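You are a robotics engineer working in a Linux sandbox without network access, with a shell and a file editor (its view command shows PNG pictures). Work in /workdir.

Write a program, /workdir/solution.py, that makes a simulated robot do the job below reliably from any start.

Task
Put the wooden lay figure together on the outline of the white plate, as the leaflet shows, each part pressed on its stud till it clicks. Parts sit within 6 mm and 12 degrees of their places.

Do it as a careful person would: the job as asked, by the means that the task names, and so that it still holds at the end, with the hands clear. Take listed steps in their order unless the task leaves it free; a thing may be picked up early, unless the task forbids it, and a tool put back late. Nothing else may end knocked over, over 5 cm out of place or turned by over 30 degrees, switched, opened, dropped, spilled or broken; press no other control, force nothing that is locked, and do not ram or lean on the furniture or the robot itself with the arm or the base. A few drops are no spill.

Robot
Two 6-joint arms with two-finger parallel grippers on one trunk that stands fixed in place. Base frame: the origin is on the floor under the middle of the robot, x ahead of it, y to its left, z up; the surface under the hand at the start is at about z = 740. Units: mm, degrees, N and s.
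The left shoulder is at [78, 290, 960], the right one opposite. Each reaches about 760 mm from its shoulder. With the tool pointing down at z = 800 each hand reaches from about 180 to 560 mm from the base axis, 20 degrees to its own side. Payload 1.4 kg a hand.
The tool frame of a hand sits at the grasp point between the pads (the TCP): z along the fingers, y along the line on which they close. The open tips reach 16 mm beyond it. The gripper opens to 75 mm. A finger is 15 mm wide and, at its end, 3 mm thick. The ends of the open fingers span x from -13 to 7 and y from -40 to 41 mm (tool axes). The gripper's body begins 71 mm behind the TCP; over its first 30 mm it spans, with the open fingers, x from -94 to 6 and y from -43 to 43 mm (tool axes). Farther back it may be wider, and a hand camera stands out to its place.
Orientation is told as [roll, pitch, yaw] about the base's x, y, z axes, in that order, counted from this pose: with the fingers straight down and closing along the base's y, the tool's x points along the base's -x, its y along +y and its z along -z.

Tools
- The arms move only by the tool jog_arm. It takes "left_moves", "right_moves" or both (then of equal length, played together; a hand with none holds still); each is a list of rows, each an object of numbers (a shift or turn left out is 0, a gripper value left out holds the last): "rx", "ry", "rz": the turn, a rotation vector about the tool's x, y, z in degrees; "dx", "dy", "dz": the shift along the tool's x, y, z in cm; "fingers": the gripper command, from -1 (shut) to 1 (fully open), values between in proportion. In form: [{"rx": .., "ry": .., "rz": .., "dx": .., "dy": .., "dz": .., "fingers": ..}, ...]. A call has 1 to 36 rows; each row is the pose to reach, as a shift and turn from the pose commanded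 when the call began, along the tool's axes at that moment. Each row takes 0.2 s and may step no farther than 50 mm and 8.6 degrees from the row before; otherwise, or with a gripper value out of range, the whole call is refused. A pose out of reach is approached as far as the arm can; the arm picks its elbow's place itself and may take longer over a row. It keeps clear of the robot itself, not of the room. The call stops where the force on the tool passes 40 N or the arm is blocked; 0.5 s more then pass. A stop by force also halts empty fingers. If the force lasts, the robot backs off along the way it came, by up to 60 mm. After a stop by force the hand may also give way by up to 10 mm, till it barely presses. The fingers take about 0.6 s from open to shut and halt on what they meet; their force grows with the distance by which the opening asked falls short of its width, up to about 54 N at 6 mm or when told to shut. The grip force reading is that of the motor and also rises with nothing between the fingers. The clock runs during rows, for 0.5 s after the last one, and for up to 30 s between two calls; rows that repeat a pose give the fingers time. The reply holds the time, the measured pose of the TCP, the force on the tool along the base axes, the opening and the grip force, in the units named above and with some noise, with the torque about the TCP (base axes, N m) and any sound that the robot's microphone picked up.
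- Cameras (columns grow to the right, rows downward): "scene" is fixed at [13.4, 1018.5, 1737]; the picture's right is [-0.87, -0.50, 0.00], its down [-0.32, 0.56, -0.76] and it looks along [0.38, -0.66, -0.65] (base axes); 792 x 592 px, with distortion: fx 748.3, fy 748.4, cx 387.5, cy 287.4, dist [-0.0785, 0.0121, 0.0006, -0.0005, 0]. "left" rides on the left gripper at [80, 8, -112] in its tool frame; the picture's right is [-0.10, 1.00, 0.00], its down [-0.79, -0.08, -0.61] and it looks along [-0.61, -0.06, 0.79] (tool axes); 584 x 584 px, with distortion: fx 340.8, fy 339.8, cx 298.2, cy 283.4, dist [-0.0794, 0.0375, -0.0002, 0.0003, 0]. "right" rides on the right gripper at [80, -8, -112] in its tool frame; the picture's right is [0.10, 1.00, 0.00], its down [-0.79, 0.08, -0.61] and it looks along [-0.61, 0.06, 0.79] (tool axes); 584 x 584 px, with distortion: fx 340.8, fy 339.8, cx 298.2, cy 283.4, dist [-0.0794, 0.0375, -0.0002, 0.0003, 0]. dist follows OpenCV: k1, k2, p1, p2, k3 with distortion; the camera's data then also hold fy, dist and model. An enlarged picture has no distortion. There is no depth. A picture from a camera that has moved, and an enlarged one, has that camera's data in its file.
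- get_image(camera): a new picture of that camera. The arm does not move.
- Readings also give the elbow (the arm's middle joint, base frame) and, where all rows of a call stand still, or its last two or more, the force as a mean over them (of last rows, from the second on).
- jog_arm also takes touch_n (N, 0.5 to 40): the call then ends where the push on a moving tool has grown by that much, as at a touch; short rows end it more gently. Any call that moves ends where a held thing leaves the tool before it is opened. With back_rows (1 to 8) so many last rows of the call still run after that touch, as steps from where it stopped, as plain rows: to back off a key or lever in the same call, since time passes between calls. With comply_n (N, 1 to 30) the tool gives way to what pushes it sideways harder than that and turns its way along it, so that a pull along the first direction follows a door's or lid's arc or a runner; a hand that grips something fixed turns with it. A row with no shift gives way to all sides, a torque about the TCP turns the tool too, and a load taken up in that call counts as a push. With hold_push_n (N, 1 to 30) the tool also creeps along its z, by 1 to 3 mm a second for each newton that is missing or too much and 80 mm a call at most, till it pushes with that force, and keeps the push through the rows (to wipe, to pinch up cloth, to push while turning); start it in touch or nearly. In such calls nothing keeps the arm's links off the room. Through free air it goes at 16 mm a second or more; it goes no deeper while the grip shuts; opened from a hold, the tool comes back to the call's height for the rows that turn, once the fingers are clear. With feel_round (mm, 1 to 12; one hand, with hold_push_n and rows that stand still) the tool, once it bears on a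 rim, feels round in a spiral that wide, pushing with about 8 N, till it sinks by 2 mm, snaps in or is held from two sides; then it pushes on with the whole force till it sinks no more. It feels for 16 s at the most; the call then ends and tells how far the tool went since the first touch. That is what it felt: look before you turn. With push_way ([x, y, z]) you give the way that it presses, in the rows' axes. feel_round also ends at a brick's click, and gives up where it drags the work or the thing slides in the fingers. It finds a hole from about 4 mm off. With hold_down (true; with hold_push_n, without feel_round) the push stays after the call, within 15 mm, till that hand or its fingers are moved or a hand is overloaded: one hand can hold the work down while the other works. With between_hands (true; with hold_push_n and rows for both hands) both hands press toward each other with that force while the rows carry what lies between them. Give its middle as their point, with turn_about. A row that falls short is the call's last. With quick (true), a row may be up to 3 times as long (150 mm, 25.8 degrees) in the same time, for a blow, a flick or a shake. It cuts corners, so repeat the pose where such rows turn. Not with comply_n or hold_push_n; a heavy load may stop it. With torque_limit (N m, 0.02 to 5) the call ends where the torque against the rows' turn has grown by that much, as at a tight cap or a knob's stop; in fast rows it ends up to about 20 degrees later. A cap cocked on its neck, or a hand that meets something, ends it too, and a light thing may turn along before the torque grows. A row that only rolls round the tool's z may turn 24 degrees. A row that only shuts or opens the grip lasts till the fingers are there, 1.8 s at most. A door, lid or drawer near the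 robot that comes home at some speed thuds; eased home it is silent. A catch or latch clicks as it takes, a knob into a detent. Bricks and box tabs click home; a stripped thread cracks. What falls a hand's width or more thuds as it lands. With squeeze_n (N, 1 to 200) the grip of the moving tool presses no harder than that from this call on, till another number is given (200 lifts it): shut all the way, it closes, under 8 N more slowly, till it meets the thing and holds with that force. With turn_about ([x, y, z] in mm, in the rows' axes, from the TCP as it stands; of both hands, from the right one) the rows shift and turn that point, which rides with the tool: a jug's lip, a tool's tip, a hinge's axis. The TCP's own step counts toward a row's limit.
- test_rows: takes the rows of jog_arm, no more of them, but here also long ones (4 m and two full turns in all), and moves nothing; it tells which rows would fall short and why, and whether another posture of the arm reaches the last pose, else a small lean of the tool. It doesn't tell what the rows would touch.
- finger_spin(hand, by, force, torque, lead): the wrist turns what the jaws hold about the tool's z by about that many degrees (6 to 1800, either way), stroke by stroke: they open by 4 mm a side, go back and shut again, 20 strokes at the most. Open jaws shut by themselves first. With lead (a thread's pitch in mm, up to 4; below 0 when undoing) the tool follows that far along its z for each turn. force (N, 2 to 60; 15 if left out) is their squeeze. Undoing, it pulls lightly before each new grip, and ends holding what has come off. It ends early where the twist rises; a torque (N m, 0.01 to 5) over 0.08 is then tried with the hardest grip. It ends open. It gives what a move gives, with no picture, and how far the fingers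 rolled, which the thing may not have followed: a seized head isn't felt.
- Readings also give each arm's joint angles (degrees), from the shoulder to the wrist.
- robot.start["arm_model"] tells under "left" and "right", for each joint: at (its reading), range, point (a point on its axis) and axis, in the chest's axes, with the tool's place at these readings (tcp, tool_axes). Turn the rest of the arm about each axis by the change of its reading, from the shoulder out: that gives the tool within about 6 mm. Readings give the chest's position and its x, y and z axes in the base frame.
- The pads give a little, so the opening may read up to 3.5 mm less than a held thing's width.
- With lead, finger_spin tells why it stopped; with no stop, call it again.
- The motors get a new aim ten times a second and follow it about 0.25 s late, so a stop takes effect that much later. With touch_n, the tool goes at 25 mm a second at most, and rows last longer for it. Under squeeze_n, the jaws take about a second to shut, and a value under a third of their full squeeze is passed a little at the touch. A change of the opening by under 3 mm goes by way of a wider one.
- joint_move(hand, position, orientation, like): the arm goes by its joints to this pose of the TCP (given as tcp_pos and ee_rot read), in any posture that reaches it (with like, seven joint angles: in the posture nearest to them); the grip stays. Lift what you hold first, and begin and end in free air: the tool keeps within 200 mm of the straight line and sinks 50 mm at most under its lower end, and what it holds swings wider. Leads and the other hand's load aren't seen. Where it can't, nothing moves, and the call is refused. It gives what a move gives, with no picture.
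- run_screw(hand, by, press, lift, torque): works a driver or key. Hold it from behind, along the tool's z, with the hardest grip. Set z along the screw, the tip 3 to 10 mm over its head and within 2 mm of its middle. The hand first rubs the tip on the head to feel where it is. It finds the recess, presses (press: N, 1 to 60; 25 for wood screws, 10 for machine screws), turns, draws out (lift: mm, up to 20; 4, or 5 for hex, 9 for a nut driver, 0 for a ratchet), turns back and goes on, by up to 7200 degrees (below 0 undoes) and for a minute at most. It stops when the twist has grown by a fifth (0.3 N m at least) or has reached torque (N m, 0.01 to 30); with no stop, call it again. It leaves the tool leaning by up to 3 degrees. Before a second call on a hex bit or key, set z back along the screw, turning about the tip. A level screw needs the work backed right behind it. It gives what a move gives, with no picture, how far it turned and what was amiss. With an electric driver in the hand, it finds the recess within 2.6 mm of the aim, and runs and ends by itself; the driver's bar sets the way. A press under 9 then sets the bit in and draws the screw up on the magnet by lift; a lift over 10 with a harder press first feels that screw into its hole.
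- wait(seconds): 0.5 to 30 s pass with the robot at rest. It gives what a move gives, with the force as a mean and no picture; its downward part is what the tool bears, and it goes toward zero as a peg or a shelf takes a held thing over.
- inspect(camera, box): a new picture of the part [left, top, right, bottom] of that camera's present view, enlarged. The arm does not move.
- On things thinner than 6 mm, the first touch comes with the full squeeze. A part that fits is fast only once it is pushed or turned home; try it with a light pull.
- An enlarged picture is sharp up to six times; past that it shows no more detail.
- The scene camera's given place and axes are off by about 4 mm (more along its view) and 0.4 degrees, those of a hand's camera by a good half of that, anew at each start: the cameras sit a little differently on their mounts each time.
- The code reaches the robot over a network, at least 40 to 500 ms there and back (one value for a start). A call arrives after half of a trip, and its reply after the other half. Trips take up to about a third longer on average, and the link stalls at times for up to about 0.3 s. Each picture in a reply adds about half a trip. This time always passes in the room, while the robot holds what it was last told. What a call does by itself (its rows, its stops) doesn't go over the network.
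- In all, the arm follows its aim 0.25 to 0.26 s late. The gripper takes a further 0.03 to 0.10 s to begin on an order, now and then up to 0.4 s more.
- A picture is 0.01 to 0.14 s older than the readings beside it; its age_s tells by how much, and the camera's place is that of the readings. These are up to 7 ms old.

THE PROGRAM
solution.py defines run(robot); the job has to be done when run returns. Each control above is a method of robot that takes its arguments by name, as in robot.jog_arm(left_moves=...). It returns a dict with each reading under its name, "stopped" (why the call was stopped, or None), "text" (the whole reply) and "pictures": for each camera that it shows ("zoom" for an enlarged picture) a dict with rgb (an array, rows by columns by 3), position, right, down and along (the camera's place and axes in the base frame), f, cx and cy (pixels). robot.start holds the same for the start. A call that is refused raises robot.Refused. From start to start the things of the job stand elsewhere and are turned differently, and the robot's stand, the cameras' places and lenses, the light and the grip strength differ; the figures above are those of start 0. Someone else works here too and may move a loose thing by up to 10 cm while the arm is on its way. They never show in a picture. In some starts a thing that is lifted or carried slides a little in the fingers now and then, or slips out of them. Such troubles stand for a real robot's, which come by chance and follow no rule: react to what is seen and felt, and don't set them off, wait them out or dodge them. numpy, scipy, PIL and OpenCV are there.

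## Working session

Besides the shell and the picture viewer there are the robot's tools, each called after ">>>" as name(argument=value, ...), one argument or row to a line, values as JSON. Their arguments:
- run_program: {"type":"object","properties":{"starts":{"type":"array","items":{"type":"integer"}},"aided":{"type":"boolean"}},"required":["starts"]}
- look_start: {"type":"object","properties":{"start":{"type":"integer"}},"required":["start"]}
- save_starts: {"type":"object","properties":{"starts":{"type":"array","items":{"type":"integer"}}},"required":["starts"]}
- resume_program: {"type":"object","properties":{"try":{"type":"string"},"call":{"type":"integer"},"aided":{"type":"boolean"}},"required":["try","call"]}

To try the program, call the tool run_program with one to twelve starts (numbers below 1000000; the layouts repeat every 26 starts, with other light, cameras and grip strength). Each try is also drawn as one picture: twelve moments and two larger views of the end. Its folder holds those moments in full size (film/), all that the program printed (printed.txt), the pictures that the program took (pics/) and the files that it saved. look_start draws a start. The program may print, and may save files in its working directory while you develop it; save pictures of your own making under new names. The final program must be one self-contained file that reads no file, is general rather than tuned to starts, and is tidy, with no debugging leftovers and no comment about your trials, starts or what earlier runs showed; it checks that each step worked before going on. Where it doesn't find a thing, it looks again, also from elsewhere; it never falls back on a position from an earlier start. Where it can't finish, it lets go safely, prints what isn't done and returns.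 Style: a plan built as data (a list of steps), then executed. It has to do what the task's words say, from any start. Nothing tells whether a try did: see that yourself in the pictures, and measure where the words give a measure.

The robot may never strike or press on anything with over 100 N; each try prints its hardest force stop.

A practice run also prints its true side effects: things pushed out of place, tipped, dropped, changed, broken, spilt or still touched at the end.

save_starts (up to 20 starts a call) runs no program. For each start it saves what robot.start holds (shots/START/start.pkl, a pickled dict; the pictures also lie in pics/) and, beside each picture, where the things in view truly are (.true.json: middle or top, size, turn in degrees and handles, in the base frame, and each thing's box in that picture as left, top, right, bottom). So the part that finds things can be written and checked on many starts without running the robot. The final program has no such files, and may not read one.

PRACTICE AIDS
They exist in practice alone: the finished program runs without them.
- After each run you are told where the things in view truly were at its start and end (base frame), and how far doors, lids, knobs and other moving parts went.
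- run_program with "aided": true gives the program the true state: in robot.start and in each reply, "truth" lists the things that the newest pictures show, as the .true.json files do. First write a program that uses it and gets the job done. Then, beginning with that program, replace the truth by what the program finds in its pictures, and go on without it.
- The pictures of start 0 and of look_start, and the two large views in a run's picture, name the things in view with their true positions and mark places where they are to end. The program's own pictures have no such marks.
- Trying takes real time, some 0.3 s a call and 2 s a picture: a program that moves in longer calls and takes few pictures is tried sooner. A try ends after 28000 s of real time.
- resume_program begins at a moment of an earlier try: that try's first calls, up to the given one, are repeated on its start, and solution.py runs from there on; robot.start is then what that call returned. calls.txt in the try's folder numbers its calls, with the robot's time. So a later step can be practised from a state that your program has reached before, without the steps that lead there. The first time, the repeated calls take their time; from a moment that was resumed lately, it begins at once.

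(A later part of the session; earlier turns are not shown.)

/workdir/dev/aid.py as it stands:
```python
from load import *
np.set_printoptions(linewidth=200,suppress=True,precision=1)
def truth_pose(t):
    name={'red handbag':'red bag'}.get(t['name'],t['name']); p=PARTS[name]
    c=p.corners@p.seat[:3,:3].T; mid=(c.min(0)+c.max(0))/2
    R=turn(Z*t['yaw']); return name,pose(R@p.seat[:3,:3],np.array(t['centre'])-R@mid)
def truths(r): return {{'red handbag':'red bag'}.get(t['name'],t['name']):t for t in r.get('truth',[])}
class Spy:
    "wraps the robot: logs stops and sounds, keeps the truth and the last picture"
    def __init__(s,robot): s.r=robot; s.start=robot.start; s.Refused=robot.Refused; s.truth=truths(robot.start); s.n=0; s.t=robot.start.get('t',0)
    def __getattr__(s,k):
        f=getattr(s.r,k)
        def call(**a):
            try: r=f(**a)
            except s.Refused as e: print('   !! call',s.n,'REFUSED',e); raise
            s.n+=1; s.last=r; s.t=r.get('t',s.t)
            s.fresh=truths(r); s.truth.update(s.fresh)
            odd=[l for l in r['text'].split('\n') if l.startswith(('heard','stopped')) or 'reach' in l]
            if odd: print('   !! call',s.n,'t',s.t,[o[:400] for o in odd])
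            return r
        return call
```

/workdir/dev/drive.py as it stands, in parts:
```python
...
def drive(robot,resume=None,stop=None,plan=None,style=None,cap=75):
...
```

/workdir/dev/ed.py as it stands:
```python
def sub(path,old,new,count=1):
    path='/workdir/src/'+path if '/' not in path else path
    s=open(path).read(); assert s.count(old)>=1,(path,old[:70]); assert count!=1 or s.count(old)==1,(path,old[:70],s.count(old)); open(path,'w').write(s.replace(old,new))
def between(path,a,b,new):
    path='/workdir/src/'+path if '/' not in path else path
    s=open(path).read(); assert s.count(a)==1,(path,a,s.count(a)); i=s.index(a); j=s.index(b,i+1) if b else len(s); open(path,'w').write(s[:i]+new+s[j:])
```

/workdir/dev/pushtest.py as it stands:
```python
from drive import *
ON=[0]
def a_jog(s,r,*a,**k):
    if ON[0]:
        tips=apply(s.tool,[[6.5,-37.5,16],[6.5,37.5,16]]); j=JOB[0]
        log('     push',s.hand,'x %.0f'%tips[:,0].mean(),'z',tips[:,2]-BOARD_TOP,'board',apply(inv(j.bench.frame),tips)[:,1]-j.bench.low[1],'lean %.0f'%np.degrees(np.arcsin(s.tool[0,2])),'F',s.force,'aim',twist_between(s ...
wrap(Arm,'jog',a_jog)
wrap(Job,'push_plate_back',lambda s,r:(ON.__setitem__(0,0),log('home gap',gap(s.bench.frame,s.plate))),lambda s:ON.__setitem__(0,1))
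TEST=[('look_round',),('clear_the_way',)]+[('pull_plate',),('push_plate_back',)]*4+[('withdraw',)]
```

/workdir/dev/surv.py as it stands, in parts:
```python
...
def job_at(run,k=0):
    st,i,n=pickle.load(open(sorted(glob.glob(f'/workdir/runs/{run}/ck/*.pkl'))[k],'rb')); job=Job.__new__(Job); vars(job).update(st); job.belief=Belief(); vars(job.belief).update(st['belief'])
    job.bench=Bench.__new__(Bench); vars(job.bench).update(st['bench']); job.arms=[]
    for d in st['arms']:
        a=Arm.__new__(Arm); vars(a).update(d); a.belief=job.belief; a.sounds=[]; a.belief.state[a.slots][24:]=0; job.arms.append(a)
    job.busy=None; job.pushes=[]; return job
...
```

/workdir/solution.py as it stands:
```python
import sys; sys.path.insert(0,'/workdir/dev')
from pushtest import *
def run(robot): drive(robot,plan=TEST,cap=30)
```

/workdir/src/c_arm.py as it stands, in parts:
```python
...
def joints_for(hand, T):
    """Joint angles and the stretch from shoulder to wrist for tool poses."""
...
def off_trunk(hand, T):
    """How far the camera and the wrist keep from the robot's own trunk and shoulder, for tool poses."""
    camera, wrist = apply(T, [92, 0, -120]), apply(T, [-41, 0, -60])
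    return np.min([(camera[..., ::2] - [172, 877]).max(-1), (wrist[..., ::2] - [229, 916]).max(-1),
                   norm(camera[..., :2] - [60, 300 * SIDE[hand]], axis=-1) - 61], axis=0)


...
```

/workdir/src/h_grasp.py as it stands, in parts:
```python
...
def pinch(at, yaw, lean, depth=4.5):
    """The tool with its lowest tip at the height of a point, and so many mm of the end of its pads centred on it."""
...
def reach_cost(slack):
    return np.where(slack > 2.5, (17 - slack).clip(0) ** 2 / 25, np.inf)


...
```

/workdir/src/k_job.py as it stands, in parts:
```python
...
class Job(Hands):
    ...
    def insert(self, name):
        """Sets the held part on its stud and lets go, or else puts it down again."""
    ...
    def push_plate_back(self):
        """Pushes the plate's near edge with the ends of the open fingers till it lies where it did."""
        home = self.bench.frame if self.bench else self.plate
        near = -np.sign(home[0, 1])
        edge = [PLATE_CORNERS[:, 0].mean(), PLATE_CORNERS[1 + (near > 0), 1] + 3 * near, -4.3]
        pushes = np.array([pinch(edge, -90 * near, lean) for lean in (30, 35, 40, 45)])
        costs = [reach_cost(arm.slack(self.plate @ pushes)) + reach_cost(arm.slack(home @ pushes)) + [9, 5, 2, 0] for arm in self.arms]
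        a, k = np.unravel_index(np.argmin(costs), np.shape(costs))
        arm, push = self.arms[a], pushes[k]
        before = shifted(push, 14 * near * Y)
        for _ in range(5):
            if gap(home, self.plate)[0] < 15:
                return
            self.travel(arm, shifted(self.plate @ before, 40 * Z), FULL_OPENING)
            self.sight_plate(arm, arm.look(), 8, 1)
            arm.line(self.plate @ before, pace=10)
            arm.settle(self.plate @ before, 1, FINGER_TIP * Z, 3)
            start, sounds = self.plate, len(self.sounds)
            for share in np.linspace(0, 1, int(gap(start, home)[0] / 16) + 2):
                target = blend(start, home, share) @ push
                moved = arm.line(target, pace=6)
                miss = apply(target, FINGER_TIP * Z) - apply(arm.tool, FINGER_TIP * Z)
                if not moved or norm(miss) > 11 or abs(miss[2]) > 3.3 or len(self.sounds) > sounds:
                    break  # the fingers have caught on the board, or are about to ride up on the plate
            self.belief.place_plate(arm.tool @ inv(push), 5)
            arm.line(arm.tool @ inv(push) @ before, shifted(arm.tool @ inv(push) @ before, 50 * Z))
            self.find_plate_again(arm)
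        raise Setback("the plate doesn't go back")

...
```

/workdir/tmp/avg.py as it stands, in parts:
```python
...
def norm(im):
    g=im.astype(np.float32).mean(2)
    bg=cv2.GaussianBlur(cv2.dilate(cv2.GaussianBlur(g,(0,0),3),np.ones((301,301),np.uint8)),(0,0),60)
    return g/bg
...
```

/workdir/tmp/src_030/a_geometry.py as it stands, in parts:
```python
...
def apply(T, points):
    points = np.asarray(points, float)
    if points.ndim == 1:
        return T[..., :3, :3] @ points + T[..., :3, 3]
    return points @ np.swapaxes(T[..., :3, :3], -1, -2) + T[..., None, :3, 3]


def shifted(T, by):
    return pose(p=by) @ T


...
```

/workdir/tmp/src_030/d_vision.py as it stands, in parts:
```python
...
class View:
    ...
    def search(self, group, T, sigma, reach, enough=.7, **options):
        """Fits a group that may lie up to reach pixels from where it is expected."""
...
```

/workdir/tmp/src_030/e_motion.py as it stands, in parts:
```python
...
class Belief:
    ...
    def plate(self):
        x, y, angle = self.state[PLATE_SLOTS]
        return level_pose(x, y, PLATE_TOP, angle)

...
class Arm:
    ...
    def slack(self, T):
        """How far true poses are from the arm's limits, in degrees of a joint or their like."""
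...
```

```bash
cd /workdir; cat src/c_arm.py; cat > tmp/t13.py <<'E'
import sys,warnings; sys.path.insert(0,'/workdir/dev'); warnings.simplefilter('ignore')
from surv import *
for run in ['034_start18','034_start3','034_start7','034_start10']:
    job=job_at(run,2); home=job.bench.frame
    near = -np.sign(home[0, 1])
    edge = [PLATE_CORNERS[:, 0].mean(), PLATE_CORNERS[1 + (near > 0), 1] + 3 * near, -4.3]
    pushes = np.array([pinch(edge, -90 * near, lean) for lean in (20,30, 35, 40, 45)])
    print(run,job.plate[:3,3],home[:3,3],apply(job.plate,edge))
    for arm in job.arms:
        b=shifted(pushes,14*near*Y)
        print(arm.hand,arm.slack(shifted(job.plate@b,40*Z)),arm.slack(job.plate@b),arm.slack(job.plate@pushes),arm.slack(home@pushes))
        print('   ',joints_for(arm.hand,shifted(job.plate@b,40*Z)[-1]),off_trunk(arm.hand,shifted(job.plate@b,40*Z)[-1]))
E
python tmp/t13.py
```

```text
# ------------------------------------------------------------------------------------- the arms and grippers

SIDE = {"left": 1, "right": -1}
DOWN = np.diag([-1., 1, -1])  # the tool's axes at roll, pitch and yaw 0
UPPER_ARM, FOREARM, ELBOW_OFFSET, WRIST_LINK, HAND_LENGTH, HAND_OFFSET = 264.04, 252.21, 13.76, 74.05, 166.28, 44.0
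JOINT_RANGE = np.array([[-148, 68], [-88, 118], [2, 175], [-88, 88], [2, 178], [-118, 118]])  # the first ends at the trunk
FULL_STRETCH = 512.5  # from shoulder to wrist, with the elbow still safely bent
FULL_OPENING, FINGER_TIP = 75.0, 16.0


def joints_for(hand, T):
    """Joint angles and the stretch from shoulder to wrist for tool poses."""
    s, x, z = SIDE[hand], T[..., :3, 0], T[..., :3, 2]
    wrist = T[..., :3, 3] - HAND_LENGTH * z - HAND_OFFSET * x - [60, 300 * s, 960]
    bearing = np.arctan2(wrist[..., 1], wrist[..., 0])
    out = np.stack([np.cos(bearing), np.sin(bearing), 0 * bearing], -1)
    pitch = np.arctan2((z * out).sum(-1), z[..., 2]) % (2 * np.pi)
    r = np.hypot(wrist[..., 0], wrist[..., 1]) - 20 - WRIST_LINK * np.sin(pitch)
    h = wrist[..., 2] - WRIST_LINK * np.cos(pitch)
    stretch = np.hypot(r, h)
    bend = np.arccos(np.clip((stretch ** 2 - UPPER_ARM ** 2 - FOREARM ** 2) / (2 * UPPER_ARM * FOREARM), -1, 1))
    lift = np.arctan2(r, h) - np.arctan2(FOREARM * np.sin(bend), UPPER_ARM + FOREARM * np.cos(bend))
    swing = np.arcsin(np.clip((z * np.cross(Z, out)).sum(-1), -1, 1))
    x0 = np.cos(pitch)[..., None] * out - np.sin(pitch)[..., None] * Z
    roll = np.arctan2((x * np.cross(z, x0)).sum(-1), (x * x0).sum(-1))
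    q = np.degrees(np.stack([-s * bearing, lift, bend, pitch - lift - bend, s * swing, -s * roll], -1))
    return q + [0, 0, ELBOW_OFFSET, -ELBOW_OFFSET, 90, 0], stretch


def tool_for(hand, q):
    s = SIDE[hand]
    R = turn(-s * q[0] * Z)
    p = np.array([60, 300 * s, 960]) + 20 * R[:, 0]
    for angle, length in ((q[1], UPPER_ARM), (q[2] - ELBOW_OFFSET, FOREARM), (q[3] + ELBOW_OFFSET, WRIST_LINK)):
        R = R @ turn(angle * Y)
        p = p + length * R[:, 2]
    R = R @ turn(-s * (q[4] - 90) * X) @ turn(-s * q[5] * Z)
    return pose(R, p + HAND_LENGTH * R[:, 2] + HAND_OFFSET * R[:, 0])


def drawn_in(hand, T):
    """Tool poses, moved towards the shoulder where they would overstretch the arm."""
    q, stretch = joints_for(hand, T)
    return shifted(T, -(stretch - FULL_STRETCH).clip(0)[:, None] * (turn(np.outer(-SIDE[hand] * q[:, 0], Z)) @ X))


def off_trunk(hand, T):
    """How far the camera and the wrist keep from the robot's own trunk and shoulder, for tool poses."""
    camera, wrist = apply(T, [92, 0, -120]), apply(T, [-41, 0, -60])
    return np.min([(camera[..., ::2] - [172, 877]).max(-1), (wrist[..., ::2] - [229, 916]).max(-1),
                   norm(camera[..., :2] - [60, 300 * SIDE[hand]], axis=-1) - 61], axis=0)


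def read_tool(reading, hand):
    R = Rotation.from_euler("xyz", reading[hand + "_ee_rot"], degrees=True).as_matrix() @ DOWN
    return pose(R, reading[hand + "_tcp_pos"])


# A finger in sections: z, x from and to, and the inner and outer face counted from the pad.
FINGER = np.array([[16, -4, 6.5, 0, 2.8], [-12, -31, 6.5, .3, 7.5], [-36, -56, 6.5, .8, 16.5], [-54, -94, 6.5, 1, 23.5],
                   [-72, -96, 6.5, 1, 25]])


def finger_piece(opening, side, sections):
    return np.array([[x, side * (opening / 2 + y), z] for z, x0, x1, y0, y1 in sections for x in (x0, x1) for y in (y0, y1)])


@lru_cache(maxsize=None)
def gripper_shape(opening):
    fingers = [finger_piece(opening, side, sections) for side in (-1, 1) for sections in (FINGER[:2], FINGER[1:])]
    return Shape([prism([(-96, -46), (-96, 46), (8, -46), (8, 46)], -101, -66)] + fingers)


def finger_tips(opening):
    """The ends of the fingers, with only their outline against the background to go by."""
    tips = Shape([finger_piece(opening, side, FINGER[:2]) for side in (-1, 1)])
    free = tips.edge[:, 2] > FINGER[1, 0] + .5
    tips.edge, tips.owner, tips.sharp = tips.edge[free], tips.owner[free], np.zeros(free.sum(), bool)
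    return tips


@lru_cache(maxsize=None)
def gripper_points(opening):
    """Points along the edges of the fingers, and with some room to spare round the gripper's body and camera."""
    z = np.r_[16:-12:-2.5, -12:-70:-5]
    x0, x1, y0, y1 = (np.interp(-z, -FINGER[:, 0], FINGER[:, i]) for i in (1, 2, 3, 4))
    spare = np.interp(-z, [0, 60], [0, 4])
    edges = [np.c_[x, side * (opening / 2 + y), z] for side in (-1, 1) for x in (x0 - spare, x1 + spare) for y in (y0, y1 + spare)]
    tips = [[1.2, side * (opening / 2 + y), FINGER_TIP] for side in (-1, 1) for y in FINGER[0, 3:]]
    body = along(np.array([[-100, -49, -64], [10, -49, -64], [10, 49, -64], [-100, 49, -64.]]), 10)[0]
    camera = [[x, y, z] for x, z in ((62, -96), (94, -100), (108, -118), (84, -140)) for y in (-30, -10, 10, 30)]
    wrist = [[x, y, z] for x in (-50, 90) for y in (-48, 0, 48) for z in (-135, -200)]
    return np.vstack(edges + [tips, body, camera, wrist])


def outside_gripper(points, opening):
    """How far the nearest of each set of points keeps from the gripper, its camera and its wrist."""
    rear = Solid(prism([(-100, -49), (-100, 49), (105, -49), (105, 49)], -200, -88))
    return np.min([solid.depth(points).min(-1) for solid in [rear, *gripper_shape(opening).solids]], axis=0)
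034_start18 [457.7 104.4 758. ] [589.6 101.5 758. ] [360.   88.4 753.7]
left [11.5  4.5  2.  -0.2 -1.7] [11.2  4.3  1.7 -0.4 -1.9] [18.2 11.3  8.7  6.5  5.1] [39.1 37.  36.  34.9 33.7]
    (array([ 48.6,  15.7, 137.9,  -4.8, 124.3,  42.9]), np.float64(241.83932246121586)) 17.85097034642712
right [11.1  5.6  3.   0.8 -0.7] [11.   5.2  2.6  0.5 -1. ] [12.4  9.2  7.7  6.   4.4] [-3.4 18.2 19.8 18.6 17.4]
    (array([ 63.1,  38.6,  99.5,  14.6, 127.3,  49.6]), np.float64(378.3815053535805)) 17.85097034642712
034_start3 [502.5  45.3 758. ] [679.   45.4 758. ] [405.   28.  753.7]
left [25.9 22.4 20.7 18.9 17.1] [25.8 22.4 20.6 18.8 17. ] [27.2 24.  22.3 20.6 18.8] [-0.7 26.1 37.7 36.8 35.9]
    (array([ 49.7,  28.3, 117.9,   3.7, 125.2,  44.9]), np.float64(317.60880764639415)) 63.01770442759263
right [20.7 18.  16.6 15.1 13.7] [20.7 18.  16.6 15.1 13.6] [21.9 19.2 17.9 16.5 15.1] [-39.4 -14.3  -2.3   9.4  20.5]
    (array([ 53.2,  32.9, 110.7,   2.7, 121.9,  38.5]), np.float64(342.2344398671179)) 63.01770442759263
034_start7 [460.6 -14.6 758. ] [534.2 -10.7 758. ] [362.  -22.6 753.7]
left [16.7 13.3 11.1  8.9  7.5] [16.6 13.2 10.9  8.7  7.3] [18.  14.8 13.1 11.4  9.6] [24.8 22.2 20.8 19.5 18.1]
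    (array([ 58.8,  29.8, 115. ,   7.5, 127. ,  48.8]), np.float64(327.7632874720072)) 19.352744110652708
right [12.1  5.2  2.7  0.5 -0.9] [11.9  5.   2.4  0.3 -1.2] [18.9 12.   9.4  7.3  5.8] [27.6 24.8 23.4 21.9 20.4]
    (array([ 55. ,  23.7, 125.4,   1.4, 125.7,  45.9]), np.float64(290.1492914440164)) 19.352744110652708
034_start10 [464.9 -44.8 758. ] [578.4 -41.6 758. ] [366.8 -57.9 753.7]
left [14.6 11.3  9.6  7.9  6.2] [14.5 11.2  9.5  7.8  6.1] [16.  12.7 11.1  9.4  7.8] [ 6.9 23.8 22.6 21.4 20.2]
    (array([ 61.1,  36.7, 102.3,  16.9, 129.3,  54.9]), np.float64(369.6080242866881)) 24.305996140834992
right [24.6 17.6 15.  12.8 11.3] [24.2 17.2 14.6 12.4 10.9] [29.4 24.2 21.6 19.4 17.9] [37.2 35.1 34.  32.9 31.8]
    (array([ 50. ,  18.5, 134.4,  -7. , 121.4,  37.7]), np.float64(255.90712256814192)) 24.305996140834992
```

```bash
cd /workdir; python - <<'E'
import sys; sys.path.insert(0,'dev')
from ed import *
sub('k_job.py','''        pushes = np.array([pinch(edge, -90 * near, lean) for lean in (30, 35, 40, 45)])
        costs = [reach_cost(arm.slack(self.plate @ pushes)) + reach_cost(arm.slack(home @ pushes)) + [9, 5, 2, 0] for arm in self.arms]
        a, k = np.unravel_index(np.argmin(costs), np.shape(costs))
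        arm, push = self.arms[a], pushes[k]
        before = shifted(push, 14 * near * Y)
        for _ in range(5):
            if gap(home, self.plate)[0] < 15:
                return
''','''        pushes = np.array([pinch(edge, -90 * near, lean) for lean in (20, 30, 35, 40, 45)])
        befores = shifted(pushes, 10 * near * Y)
        for _ in range(5):
            if gap(home, self.plate)[0] < 15:
                return
            costs = [reach_cost(arm.slack(self.plate @ befores)) + reach_cost(arm.slack(home @ pushes)) + [20, 9, 5, 2, 0]
                     for arm in self.arms]  # the flatter the fingers lie, the less their tips dip under the load
            a, k = np.unravel_index(np.argmin(costs), np.shape(costs))
            arm, push, before = self.arms[a], pushes[k], befores[k]
''')
E
```

```text
(no output)
```

>>> run_program(
  starts=[18,44,35,38],
)

```text
start 18: the program ran to its end; ended at 528 s after 328 calls; force stops 0; side effects: none; picture: runs/035_start18/film.png
truly, at the start (base frame, mm): wooden pelvis middle [500.0, -291.0, 759.0], turned -148.0 degrees; wooden waist middle [512.0, -210.0, 758.0], turned -177.0 degrees; wooden chest middle [703.0, 400.0, 757.0], turned 94.0 degrees; wooden neck middle [426.0, 497.0, 757.0], turned 0.0 degrees; wooden head middle [524.0, 487.0, 760.0], turned 18.0 degrees; pale thigh middle [346.0, 330.0, 759.0], turned 91.0 degrees; pale shin middle [327.0, 180.0, 753.0], turned 80.0 degrees; pale foot middle [649.0, 500.0, 757.0], turned -143.0 degrees; pale upper arm middle [418.0, 414.0, 758.0], turned -126.0 degrees; pale forearm middle [402.0, 125.0, 757.0], turned 176.0 degrees; pale hand middle [402.0, 245.0, 757.0], turned -180.0 degrees; dark thigh middle [402.0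, -65.0, 759.0], turned 162.0 degrees; dark shin middle [675.0, -246.0, 758.0], turned -109.0 degrees; dark foot middle [331.0, 24.0, 748.0], turned 104.0 degrees; dark upper arm middle [418.0, -162.0, 758.0], turned 125.0 degrees; dark forearm middle [331.0, -215.0, 754.0], turned 73.0 degrees
truly, at the end (base frame, mm): wooden pelvis middle [501.0, -291.0, 759.0], turned -148.0 degrees; wooden waist middle [512.0, -210.0, 758.0], turned -177.0 degrees; wooden chest middle [704.0, 400.0, 757.0], turned 94.0 degrees; wooden neck middle [426.0, 497.0, 757.0], turned 0.0 degrees; wooden head middle [524.0, 487.0, 760.0], turned 18.0 degrees; pale thigh middle [375.0, 483.0, 759.0], turned 121.0 degrees; pale shin middle [474.0, 588.0, 749.0], turned 26.0 degrees; pale foot middle [650.0, 500.0, 757.0], turned -143.0 degrees; pale upper arm middle [418.0, 414.0, 758.0], turned -126.0 degrees; pale forearm middle [507.0, 399.0, 757.0], turned -94.0 degrees; pale hand middle [376.0, 587.0, 748.0], turned 135.0 degrees; dark thigh middle [391.0, 649.0, 750.0], turned 117.0 degrees; dark shin middle [676.0, -246.0, 758.0], turned -109.0 degrees; dark foot middle [474.0, 650.0, 748.0], turned 6.0 degrees; dark upper arm middle [560.0, 398.0, 758.0], turned -129.0 degrees; dark forearm middle [331.0, -215.0, 754.0], turned 73.0 degrees
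step 10 placed 0 open 0 snaps 0 pops 0 off 0.0 mm 0.0 deg calls 328 real 367 cpu 30 mem 239 | 105 the right arm was stopped on its way | 109 the dark foot slipped out of the fingers

start 44: the program ran to its end; ended at 361 s after 242 calls; force stops 0; side effects: none; picture: runs/035_start44/film.png
truly, at the start (base frame, mm): wooden pelvis middle [500.0, -292.0, 759.0], turned -148.0 degrees; wooden waist middle [512.0, -210.0, 758.0], turned -177.0 degrees; wooden chest middle [703.0, 400.0, 757.0], turned 94.0 degrees; wooden neck middle [426.0, 497.0, 757.0], turned 0.0 degrees; wooden head middle [524.0, 487.0, 760.0], turned 18.0 degrees; pale thigh middle [346.0, 330.0, 759.0], turned 91.0 degrees; pale shin middle [327.0, 179.0, 753.0], turned 80.0 degrees; pale foot middle [650.0, 500.0, 757.0], turned -143.0 degrees; pale upper arm middle [418.0, 414.0, 758.0], turned -126.0 degrees; pale forearm middle [402.0, 125.0, 757.0], turned 176.0 degrees; pale hand middle [402.0, 245.0, 757.0], turned -180.0 degrees; dark thigh middle [402.0, -66.0, 759.0], turned 162.0 degrees; dark shin middle [675.0, -247.0, 758.0], turned -109.0 degrees; dark foot middle [331.0, 24.0, 748.0], turned 104.0 degrees; dark upper arm middle [418.0, -162.0, 758.0], turned 125.0 degrees; dark forearm middle [331.0, -215.0, 754.0], turned 73.0 degrees
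truly, at the end (base frame, mm): wooden pelvis middle [501.0, -292.0, 759.0], turned -148.0 degrees; wooden waist middle [512.0, -210.0, 758.0], turned -177.0 degrees; wooden chest middle [704.0, 400.0, 757.0], turned 94.0 degrees; wooden neck middle [426.0, 497.0, 757.0], turned 0.0 degrees; wooden head middle [524.0, 487.0, 760.0], turned 18.0 degrees; pale thigh middle [332.0, 335.0, 754.0], turned 98.0 degrees; pale shin middle [327.0, 179.0, 753.0], turned 80.0 degrees; pale foot middle [650.0, 500.0, 757.0], turned -143.0 degrees; pale upper arm middle [418.0, 414.0, 758.0], turned -126.0 degrees; pale forearm middle [506.0, 398.0, 757.0], turned -71.0 degrees; pale hand middle [373.0, 587.0, 748.0], turned 135.0 degrees; dark thigh middle [390.0, 651.0, 750.0], turned 117.0 degrees; dark shin middle [676.0, -247.0, 758.0], turned -109.0 degrees; dark foot middle [331.0, 24.0, 748.0], turned 104.0 degrees; dark upper arm middle [561.0, 401.0, 758.0], turned 74.0 degrees; dark forearm middle [331.0, -215.0, 754.0], turned 73.0 degrees
step 10 placed 0 open 0 snaps 0 pops 0 off 0.0 mm 0.0 deg calls 242 real 268 cpu 22 mem 239

start 35: the program ran to its end; ended at 354 s after 252 calls; force stops 0; side effects: none; picture: runs/035_start35/film.png
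truly, at the start (base frame, mm): wooden pelvis middle [620.0, -386.0, 759.0], turned 61.0 degrees; wooden waist middle [609.0, -243.0, 758.0], turned -80.0 degrees; wooden chest middle [612.0, 360.0, 760.0], turned -179.0 degrees; wooden neck middle [478.0, 344.0, 757.0], turned 162.0 degrees; wooden head middle [575.0, 563.0, 751.0], turned -166.0 degrees; pale thigh middle [587.0, 456.0, 759.0], turned 173.0 degrees; pale shin middle [375.0, 263.0, 758.0], turned 129.0 degrees; pale foot middle [736.0, 400.0, 749.0], turned -100.0 degrees; pale upper arm middle [337.0, 364.0, 757.0], turned -84.0 degrees; pale forearm middle [442.0, -19.0, 757.0], turned 101.0 degrees; pale hand middle [402.0, 195.0, 757.0], turned -180.0 degrees; dark thigh middle [350.0, -119.0, 759.0], turned 32.0 degrees; dark shin middle [419.0, -289.0, 758.0], turned 72.0 degrees; dark foot middle [329.0, -26.0, 748.0], turned 80.0 degrees; dark upper arm middle [511.0, -275.0, 758.0], turned 91.0 degrees; dark forearm middle [324.0, -301.0, 748.0], turned 79.0 degrees
truly, at the end (base frame, mm): wooden pelvis middle [620.0, -386.0, 759.0], turned 62.0 degrees; wooden waist middle [609.0, -243.0, 758.0], turned -80.0 degrees; wooden chest middle [612.0, 360.0, 760.0], turned -179.0 degrees; wooden neck middle [478.0, 344.0, 757.0], turned 162.0 degrees; wooden head middle [575.0, 563.0, 751.0], turned -166.0 degrees; pale thigh middle [587.0, 456.0, 759.0], turned 173.0 degrees; pale shin middle [456.0, 432.0, 758.0], turned -63.0 degrees; pale foot middle [736.0, 400.0, 749.0], turned -100.0 degrees; pale upper arm middle [337.0, 364.0, 757.0], turned -83.0 degrees; pale forearm middle [372.0, 578.0, 748.0], turned -49.0 degrees; pale hand middle [371.0, 454.0, 757.0], turned -67.0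 degrees; dark thigh middle [440.0, -511.0, 750.0], turned 27.0 degrees; dark shin middle [419.0, -289.0, 758.0], turned 72.0 degrees; dark foot middle [329.0, -26.0, 748.0], turned 80.0 degrees; dark upper arm middle [512.0, -275.0, 758.0], turned 91.0 degrees; dark forearm middle [324.0, -301.0, 748.0], turned 79.0 degrees
step 10 placed 0 open 0 snaps 0 pops 0 off 0.0 mm 0.0 deg calls 252 real 295 cpu 57 mem 239

start 38: the program ran to its end; ended at 472 s after 300 calls; force stops 0; side effects: none; picture: runs/035_start38/film.png
truly, at the start (base frame, mm): wooden pelvis middle [634.0, -350.0, 759.0], turned -146.0 degrees; wooden waist middle [292.0, -418.0, 758.0], turned -103.0 degrees; wooden chest middle [615.0, 307.0, 760.0], turned 98.0 degrees; wooden neck middle [371.0, 17.0, 757.0], turned 30.0 degrees; wooden head middle [406.0, 311.0, 760.0], turned 178.0 degrees; pale thigh middle [499.0, 274.0, 759.0], turned -28.0 degrees; pale shin middle [276.0, 72.0, 749.0], turned 100.0 degrees; pale foot middle [526.0, 484.0, 748.0], turned 48.0 degrees; pale upper arm middle [409.0, 486.0, 749.0], turned 10.0 degrees; pale forearm middle [268.0, -264.0, 748.0], turned 79.0 degrees; pale hand middle [352.0, 145.0, 757.0], turned -180.0 degrees; dark thigh middle [352.0, -166.0, 759.0], turned 162.0 degrees; dark shin middle [352.0, -284.0, 758.0], turned -173.0 degrees; dark foot middle [360.0, -45.0, 757.0], turned 164.0 degrees; dark upper arm middle [352.0, -105.0, 758.0], turned 141.0 degrees; dark forearm middle [443.0, -380.0, 757.0], turned 176.0 degrees
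truly, at the end (base frame, mm): wooden pelvis middle [634.0, -350.0, 759.0], turned -146.0 degrees; wooden waist middle [292.0, -418.0, 758.0], turned -103.0 degrees; wooden chest middle [615.0, 307.0, 760.0], turned 98.0 degrees; wooden neck middle [340.0, 361.0, 757.0], turned -94.0 degrees; wooden head middle [406.0, 311.0, 760.0], turned 178.0 degrees; pale thigh middle [499.0, 274.0, 759.0], turned -28.0 degrees; pale shin middle [276.0, 72.0, 749.0], turned 100.0 degrees; pale foot middle [526.0, 484.0, 748.0], turned 48.0 degrees; pale upper arm middle [409.0, 486.0, 749.0], turned 10.0 degrees; pale forearm middle [268.0, -264.0, 748.0], turned 79.0 degrees; pale hand middle [323.0, -59.0, 757.0], turned -135.0 degrees; dark thigh middle [390.0, -561.0, 750.0], turned -153.0 degrees; dark shin middle [352.0, -284.0, 758.0], turned -173.0 degrees; dark foot middle [491.0, -310.0, 757.0], turned 119.0 degrees; dark upper arm middle [544.0, 384.0, 758.0], turned 52.0 degrees; dark forearm middle [443.0, -380.0, 757.0], turned 176.0 degrees
step 10 placed 0 open 0 snaps 0 pops 0 off 0.0 mm 0.0 deg calls 300 real 352 cpu 63 mem 240 | 167 the left arm was stopped on its way | 171 the wooden neck slipped out of the fingers
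```

```bash
cd /workdir; for s in 18 44 35 38; do echo == $s; grep -E "home gap" runs/035_start$s/log.txt | sed 's/np.float64//g' | cut -c1-40 | tr '\n' ';'; echo; grep " push " runs/035_start$s/log.txt | python -c "
import sys,re,numpy as np
Z=[];F=[];L=set()
for l in sys.stdin:
    m=re.search(r'z \[(.*?)\].*lean (\d+) F \[(.*?)\]',l); z=list(map(float,m[1].split())); f=list(map(float,m[3].split()))
    if max(z)<12: Z+=z; F.append(np.linalg.norm(f)); L.add(m[2])
print('z',min(Z),max(Z),'F',max(F),L)"; done; python dev/build.py; wc -l solution.py; cat dev/build.py
```

```text
== 18
[227  260] home gap ((7.48907339013543),;[259  295] home gap ((5.995362949739831);[293  331] home gap ((4.600352256623649);[327  365] home gap ((8.161895312589643);
== 44
[154  177] home gap ((3.2835082839753174;[184  207] home gap ((4.253349672662582);[214  238] home gap ((2.947234723532756);[241  266] home gap ((4.603576285598679);
z 2.4 6.4 F 20.20173259896289 {'45', '46'}
== 35
[168  220] home gap ((6.22470128493169),;[196  245] home gap ((5.72279326668385),;[224  270] home gap ((7.219867660650855);[251  293] home gap ((3.6629913100456712;
z 3.5 6.4 F 15.449919093639293 {'46', '45'}
== 38
[222  275] home gap ((3.8979154167069603;[247  300] home gap ((5.158394453946056);[273  325] home gap ((5.054510017102503);[299  350] home gap ((5.618980346944773);
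2485 lines, longest 138
2485 solution.py
import glob,sys
text=''.join(open(f).read() for f in sorted(glob.glob('/workdir/src/*.py')))
open(sys.argv[1] if len(sys.argv)>1 else '/workdir/solution.py','w').write(text)
compile(text,'solution','exec'); print(text.count('\n'),'lines, longest',max(map(len,text.splitlines())))Traceback (most recent call last):
  File "<string>", line 5, in <module>
    m=re.search(r'z \[(.*?)\].*lean (\d+) F \[(.*?)\]',l); z=list(map(float,m[1].split())); f=list(map(float,m[3].split()))
                                                                            ~^^^
TypeError: 'NoneType' object is not subscriptable
Traceback (most recent call last):
  File "<string>", line 5, in <module>
    m=re.search(r'z \[(.*?)\].*lean (\d+) F \[(.*?)\]',l); z=list(map(float,m[1].split())); f=list(map(float,m[3].split()))
                                                                            ~^^^
TypeError: 'NoneType' object is not subscriptable
```

```bash
cd /workdir; grep " push " runs/035_start18/log.txt | head -40 | cut -c1-170
```

```text
[211  243]      push left x 242 z [196.4 196.6] board [-107.3 -107.8] lean -0 F [0.6 0.9 0.7] aim [ 0.2  0.2  0.1 -3.1 -0.2 -1.1] True
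[212  245]      push right x 347 z [41.2 40.3] board [-1.1 -8.4] lean 44 F [-1.  -1.5 -0.2] aim [ 0.3 -0.4 -0.   0.1 -0.5  0.9] True
[214  247]      push right x 354 z [6.3 6.4] board [ 5.4 -0.9] lean 45 F [-0.4 -0.7  1. ] aim [ 0.2 -0.3 -0.1  1.1  0.1 -1. ] True
[215  248]      push right x 355 z [4.4 4.8] board [6.3 0.7] lean 45 F [0.6 0.2 1.7] aim [-0.  -0.1  0.4  0.5 -0.4 -1. ] True
[216  248]      push right x 363 z [4.9 4.7] board [14.6  8.5] lean 45 F [-2.7 -2.   1.1] aim [ 0.2 -0.2  0.4  1.9  0.9 -1.3] True
[217  249]      push right x 378 z [5.9 5.7] board [29.  22.7] lean 44 F [-6.1 -4.6  8.5] aim [ 0.4 -0.5 -0.3  4.7 -0.4 -2.5] True
[218  251]      push right x 397 z [6.2 6.9] board [47.7 43. ] lean 45 F [-7.2 -1.   7.8] aim [-0.2 -0.2 -0.4  4.  -3.6 -4.5] True
[219  252]      push right x 414 z [5.5 6.5] board [64.2 60.3] lean 46 F [-7.  -1.   9.8] aim [-1.   0.6 -0.5  2.2 -5.8 -6.1] True
[220  253]      push right x 427 z [5.5 6.5] board [77.  73.9] lean 45 F [-7.8 -2.2  9.9] aim [-1.7  0.4 -0.5  2.7 -8.8 -7.8] True
[221  254]      push right x 444 z [5.6 6.2] board [93.4 91.2] lean 45 F [-9.1 -1.2 12.7] aim [ -2.2   0.5  -0.4   2.3 -10.6  -9.3] True
[222  255]      push right x 462 z [5.1 5.5] board [111.3 109.7] lean 46 F [-9.4 -1.8 13.4] aim [ -2.6   1.1  -0.4  -0.3 -11.9 -10.2] True
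[223  256]      push right x 476 z [4.8 5.2] board [124.3 123.4] lean 45 F [-8.1 -2.  14.1] aim [ -2.9   1.3  -0.5  -0.6 -12.8 -10.9] True
[224  258]      push right x 490 z [5.  5.1] board [138.4 138.6] lean 45 F [-9.  -2.  12.1] aim [ -3.    1.1  -0.3   0.2 -13.8 -11.8] True
[225  258]      push right x 478 z [41.9 38.8] board [125.9 126.7] lean 43 F [ 0.   1.2 -1. ] aim [-0.4 -0.5  0.2  3.   1.1  3.5] True
[226  259]      push right x 541 z [88.5 88. ] board [201.3 176.5] lean 33 F [-2.6 -2.1 -0.4] aim [-0.3  0.3  0.7  0.9 -0.5 -1.4] True
[242  278]      push left x 242 z [199.3 200. ] board [-107.  -107.7] lean -0 F [ 1.5 -0.4 -0.4] aim [ 0.1  0.2  0.1 -5.4  1.1 -0.9] True
[243  280]      push right x 356 z [47.7 48.3] board [6.7 1.7] lean 44 F [ 0.  -0.3  1.4] aim [-0.  -0.6 -0.1 -0.1 -1.4 -0.8] True
[245  281]      push right x 356 z [4.5 4.3] board [6.4 2.5] lean 45 F [-0.2 -0.2  1.1] aim [ 0.1 -0.5 -0.1  0.8  0.  -0.8] True
[246  282]      push right x 357 z [4.9 4.6] board [6.7 3.1] lean 45 F [-1.4 -0.7  0. ] aim [ 0.1 -0.4  0.2  1.1 -1.5 -1.1] True
[247  283]      push right x 357 z [4.5 4.4] board [7.5 4. ] lean 45 F [ 0.2 -0.4 -0.8] aim [-0.  -0.2  0.3  0.5 -0.9 -1. ] True
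[248  284]      push right x 366 z [4.7 4.5] board [16.1 12. ] lean 45 F [-4.4 -0.9  1.9] aim [ 0.2 -0.3  0.2  1.5  0.2 -1. ] True
[249  285]      push right x 381 z [6.  5.6] board [31.2 27.3] lean 45 F [-5.3 -4.   6.1] aim [ 0.5 -0.6 -0.1  2.9 -0.8 -2.3] True
[250  286]      push right x 398 z [5.3 6.4] board [48.  44.8] lean 46 F [-5.  -1.8  6.3] aim [-0.4  0.1 -0.2  2.9 -2.  -3.5] True
[251  287]      push right x 414 z [5.5 6.5] board [63.5 61. ] lean 45 F [-7.  -1.3  7. ] aim [-1.2  0.3 -0.2  2.4 -5.1 -5.1] True
[252  288]      push right x 431 z [5.4 6.2] board [79.9 77.9] lean 45 F [-6.5 -0.7  7.3] aim [-1.8  0.3 -0.2  0.8 -8.2 -6.6] True
[253  289]      push right x 443 z [5.3 5.8] board [92.  90.2] lean 45 F [-7.4 -2.1 10.2] aim [ -2.2   0.   -0.4   2.4 -10.3  -7.7] True
[254  290]      push right x 463 z [5.6 5.8] board [111.5 110.8] lean 45 F [-7.5 -2.5 10.7] aim [ -2.3   0.4  -0.2  -0.4 -11.3  -8.8] True
[255  291]      push right x 475 z [5.7 5.9] board [123.3 122.6] lean 45 F [-8.7 -2.2 11.5] aim [ -2.4   0.9  -0.4   0.6 -11.6 -10.1] True
[256  293]      push right x 491 z [5.5 5. ] board [139.6 139.7] lean 45 F [-9.2 -3.1 11.7] aim [ -2.    1.   -0.3   0.4 -12.  -11. ] True
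[257  293]      push right x 481 z [42.5 39.6] board [129.5 130.1] lean 44 F [ 0.1  0.3 -0.1] aim [-0.1 -0.2  0.1  0.8 -0.2  3.6] True
[258  294]      push right x 531 z [83.1 83.4] board [185.1 172.8] lean 40 F [0.5 0.5 1. ] aim [-0.4  0.2  0.6  1.5  0.7 -1.6] True
[275  313]      push left x 242 z [197.  197.8] board [-107.2 -107.4] lean -0 F [1.1 0.5 0. ] aim [ 0.1  0.3  0.1 -1.7 -0.5  1.5] True
[276  315]      push right x 354 z [46.6 46.8] board [ 5.6 -1.5] lean 44 F [ 0.2 -0.2 -0.2] aim [-0.1 -0.4 -0.3  1.8 -3.1  0. ] True
[278  316]      push right x 355 z [4.8 5.1] board [ 5.9 -0. ] lean 45 F [-0.1 -1.   0.6] aim [-0.3 -0.2 -0.2  1.4 -1.6 -0.3] True
[279  317]      push right x 354 z [4.4 4.5] board [ 5.3 -0. ] lean 45 F [0.2 0.1 1.2] aim [-0.2 -0.3  0.3  1.2 -1.1 -0.1] True
[280  318]      push right x 354 z [4.3 4.4] board [ 5.2 -0.1] lean 45 F [-1.5 -1.4  1.1] aim [-0.2 -0.3  0.3  1.  -0.7 -0. ] True
[281  319]      push right x 363 z [5.9 5.3] board [14.1  8.2] lean 45 F [-3.  -2.5  1.7] aim [ 0.3 -0.3  0.3  2.   0.6 -1. ] True
[282  320]      push right x 375 z [6.2 6.1] board [26.5 20.5] lean 45 F [-7.8 -0.8  8.2] aim [ 0.4 -0.4 -0.2  4.8 -0.2 -2.5] True
[283  321]      push right x 395 z [6.2 6.6] board [45.5 40.8] lean 45 F [-5.9 -0.8  7.5] aim [-0.  -0.1 -0.2  2.1 -2.4 -4.3] True
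[284  322]      push right x 405 z [5.8 6.3] board [55.8 51.7] lean 45 F [-6.5 -3.   9.5] aim [-0.4  0.3 -0.3  3.  -3.8 -5.9] True
```

>>> run_program(
  starts=[23,9],
)

```text
start 23: the program ran to its end; ended at 1468 s after 941 calls; force stops 0; side effects: none; picture: runs/036_start23/film.png
truly, at the start (base frame, mm): wooden pelvis middle [770.0, -342.0, 750.0], turned 25.0 degrees; wooden waist middle [652.0, -311.0, 758.0], turned 92.0 degrees; wooden chest middle [708.0, 351.0, 760.0], turned 80.0 degrees; wooden neck middle [369.0, 383.0, 750.0], turned 170.0 degrees; wooden head middle [658.0, 492.0, 751.0], turned -123.0 degrees; pale thigh middle [369.0, 226.0, 750.0], turned -80.0 degrees; pale shin middle [524.0, 301.0, 758.0], turned -135.0 degrees; pale foot middle [405.0, 316.0, 757.0], turned 68.0 degrees; pale upper arm middle [479.0, 423.0, 758.0], turned 96.0 degrees; pale forearm middle [452.0, 25.0, 757.0], turned 176.0 degrees; pale hand middle [452.0, 145.0, 757.0], turned -180.0 degrees; dark thigh middle [452.0, -166.0, 759.0], turned 162.0 degrees; dark shin middle [494.0, -447.0, 758.0], turned -60.0 degrees; dark foot middle [373.0, -73.0, 748.0], turned -126.0 degrees; dark upper arm middle [452.0, -105.0, 758.0], turned 141.0 degrees; dark forearm middle [386.0, -355.0, 756.0], turned 33.0 degrees
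truly, at the end (base frame, mm): wooden pelvis middle [627.0, 3.0, 768.0], turned -91.0 degrees; wooden waist middle [628.0, 48.0, 768.0], turned -90.0 degrees; wooden chest middle [630.0, 98.0, 769.0], turned -91.0 degrees; wooden neck middle [631.0, 145.0, 766.0], turned -91.0 degrees; wooden head middle [628.0, 180.0, 769.0], turned -90.0 degrees; pale thigh middle [602.0, -65.0, 768.0], turned -91.0 degrees; pale shin middle [592.0, -146.0, 767.0], turned -90.0 degrees; pale foot middle [584.0, -203.0, 766.0], turned -91.0 degrees; pale upper arm middle [574.0, 88.0, 767.0], turned -91.0 degrees; pale forearm middle [557.0, 36.0, 766.0], turned -90.0 degrees; pale hand middle [559.0, -12.0, 766.0], turned -91.0 degrees; dark thigh middle [657.0, -64.0, 768.0], turned -90.0 degrees; dark shin middle [665.0, -144.0, 767.0], turned -91.0 degrees; dark foot middle [663.0, -200.0, 766.0], turned -91.0 degrees; dark upper arm middle [689.0, 87.0, 767.0], turned -90.0 degrees; dark forearm middle [699.0, 38.0, 766.0], turned -90.0 degrees
18 of 18 parts are on their studs; 0 of them didn't click.

start 9: the program ran to its end; ended at 1422 s after 877 calls; force stops 0; side effects: none; picture: runs/036_start9/film.png
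truly, at the start (base frame, mm): wooden pelvis middle [620.0, -386.0, 759.0], turned 61.0 degrees; wooden waist middle [609.0, -243.0, 758.0], turned -80.0 degrees; wooden chest middle [612.0, 360.0, 760.0], turned -179.0 degrees; wooden neck middle [478.0, 344.0, 757.0], turned 162.0 degrees; wooden head middle [575.0, 563.0, 751.0], turned -166.0 degrees; pale thigh middle [587.0, 456.0, 759.0], turned 173.0 degrees; pale shin middle [375.0, 263.0, 758.0], turned 129.0 degrees; pale foot middle [736.0, 400.0, 749.0], turned -100.0 degrees; pale upper arm middle [337.0, 364.0, 757.0], turned -84.0 degrees; pale forearm middle [442.0, -19.0, 757.0], turned 101.0 degrees; pale hand middle [402.0, 195.0, 757.0], turned -180.0 degrees; dark thigh middle [350.0, -119.0, 759.0], turned 32.0 degrees; dark shin middle [419.0, -289.0, 758.0], turned 72.0 degrees; dark foot middle [329.0, -26.0, 748.0], turned 80.0 degrees; dark upper arm middle [511.0, -275.0, 758.0], turned 91.0 degrees; dark forearm middle [324.0, -301.0, 748.0], turned 79.0 degrees
truly, at the end (base frame, mm): wooden pelvis middle [578.0, 47.0, 768.0], turned -91.0 degrees; wooden waist middle [580.0, 93.0, 768.0], turned -91.0 degrees; wooden chest middle [583.0, 143.0, 769.0], turned -91.0 degrees; wooden neck middle [583.0, 190.0, 766.0], turned -90.0 degrees; wooden head middle [581.0, 224.0, 769.0], turned -91.0 degrees; pale thigh middle [552.0, -20.0, 768.0], turned -91.0 degrees; pale shin middle [543.0, -101.0, 767.0], turned -90.0 degrees; pale foot middle [534.0, -157.0, 766.0], turned -92.0 degrees; pale upper arm middle [526.0, 133.0, 767.0], turned -90.0 degrees; pale forearm middle [510.0, 81.0, 766.0], turned -91.0 degrees; pale hand middle [511.0, 33.0, 766.0], turned -91.0 degrees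; dark thigh middle [608.0, -20.0, 768.0], turned -91.0 degrees; dark shin middle [615.0, -99.0, 767.0], turned -91.0 degrees; dark foot middle [613.0, -155.0, 766.0], turned -91.0 degrees; dark upper arm middle [641.0, 132.0, 767.0], turned -90.0 degrees; dark forearm middle [651.0, 82.0, 766.0], turned -90.0 degrees
18 of 18 parts are on their studs; 0 of them didn't click.
```

View /workdir/runs/036_start23/film.png

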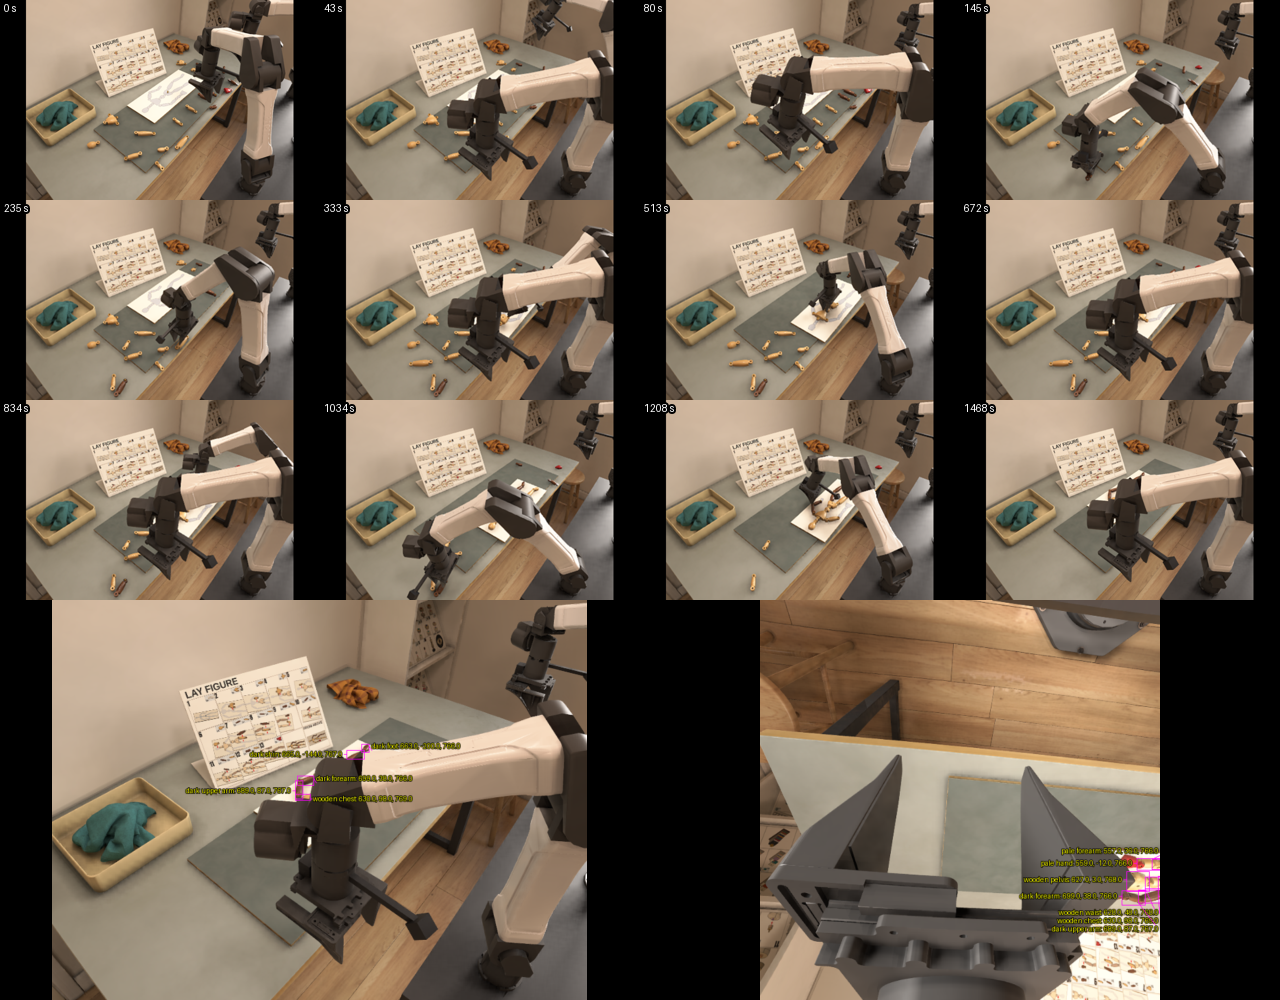

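```bash
cd /workdir; cp solution.py tmp/solution_036.py; rm -rf tmp/src_036; cp -r src tmp/src_036; df -h . | tail -1; du -sh runs; ls runs/036_start23; cat > solution.py <<'E'
import sys; sys.path.insert(0,'/workdir/dev')
from drive import *
def run(robot): drive(robot,cap=75)
E
```

```text
/dev/vda        252G   11G   71G  13% /
8.9G	runs
calls.txt
film
film.png
pics
printed.txt
solution.py
```

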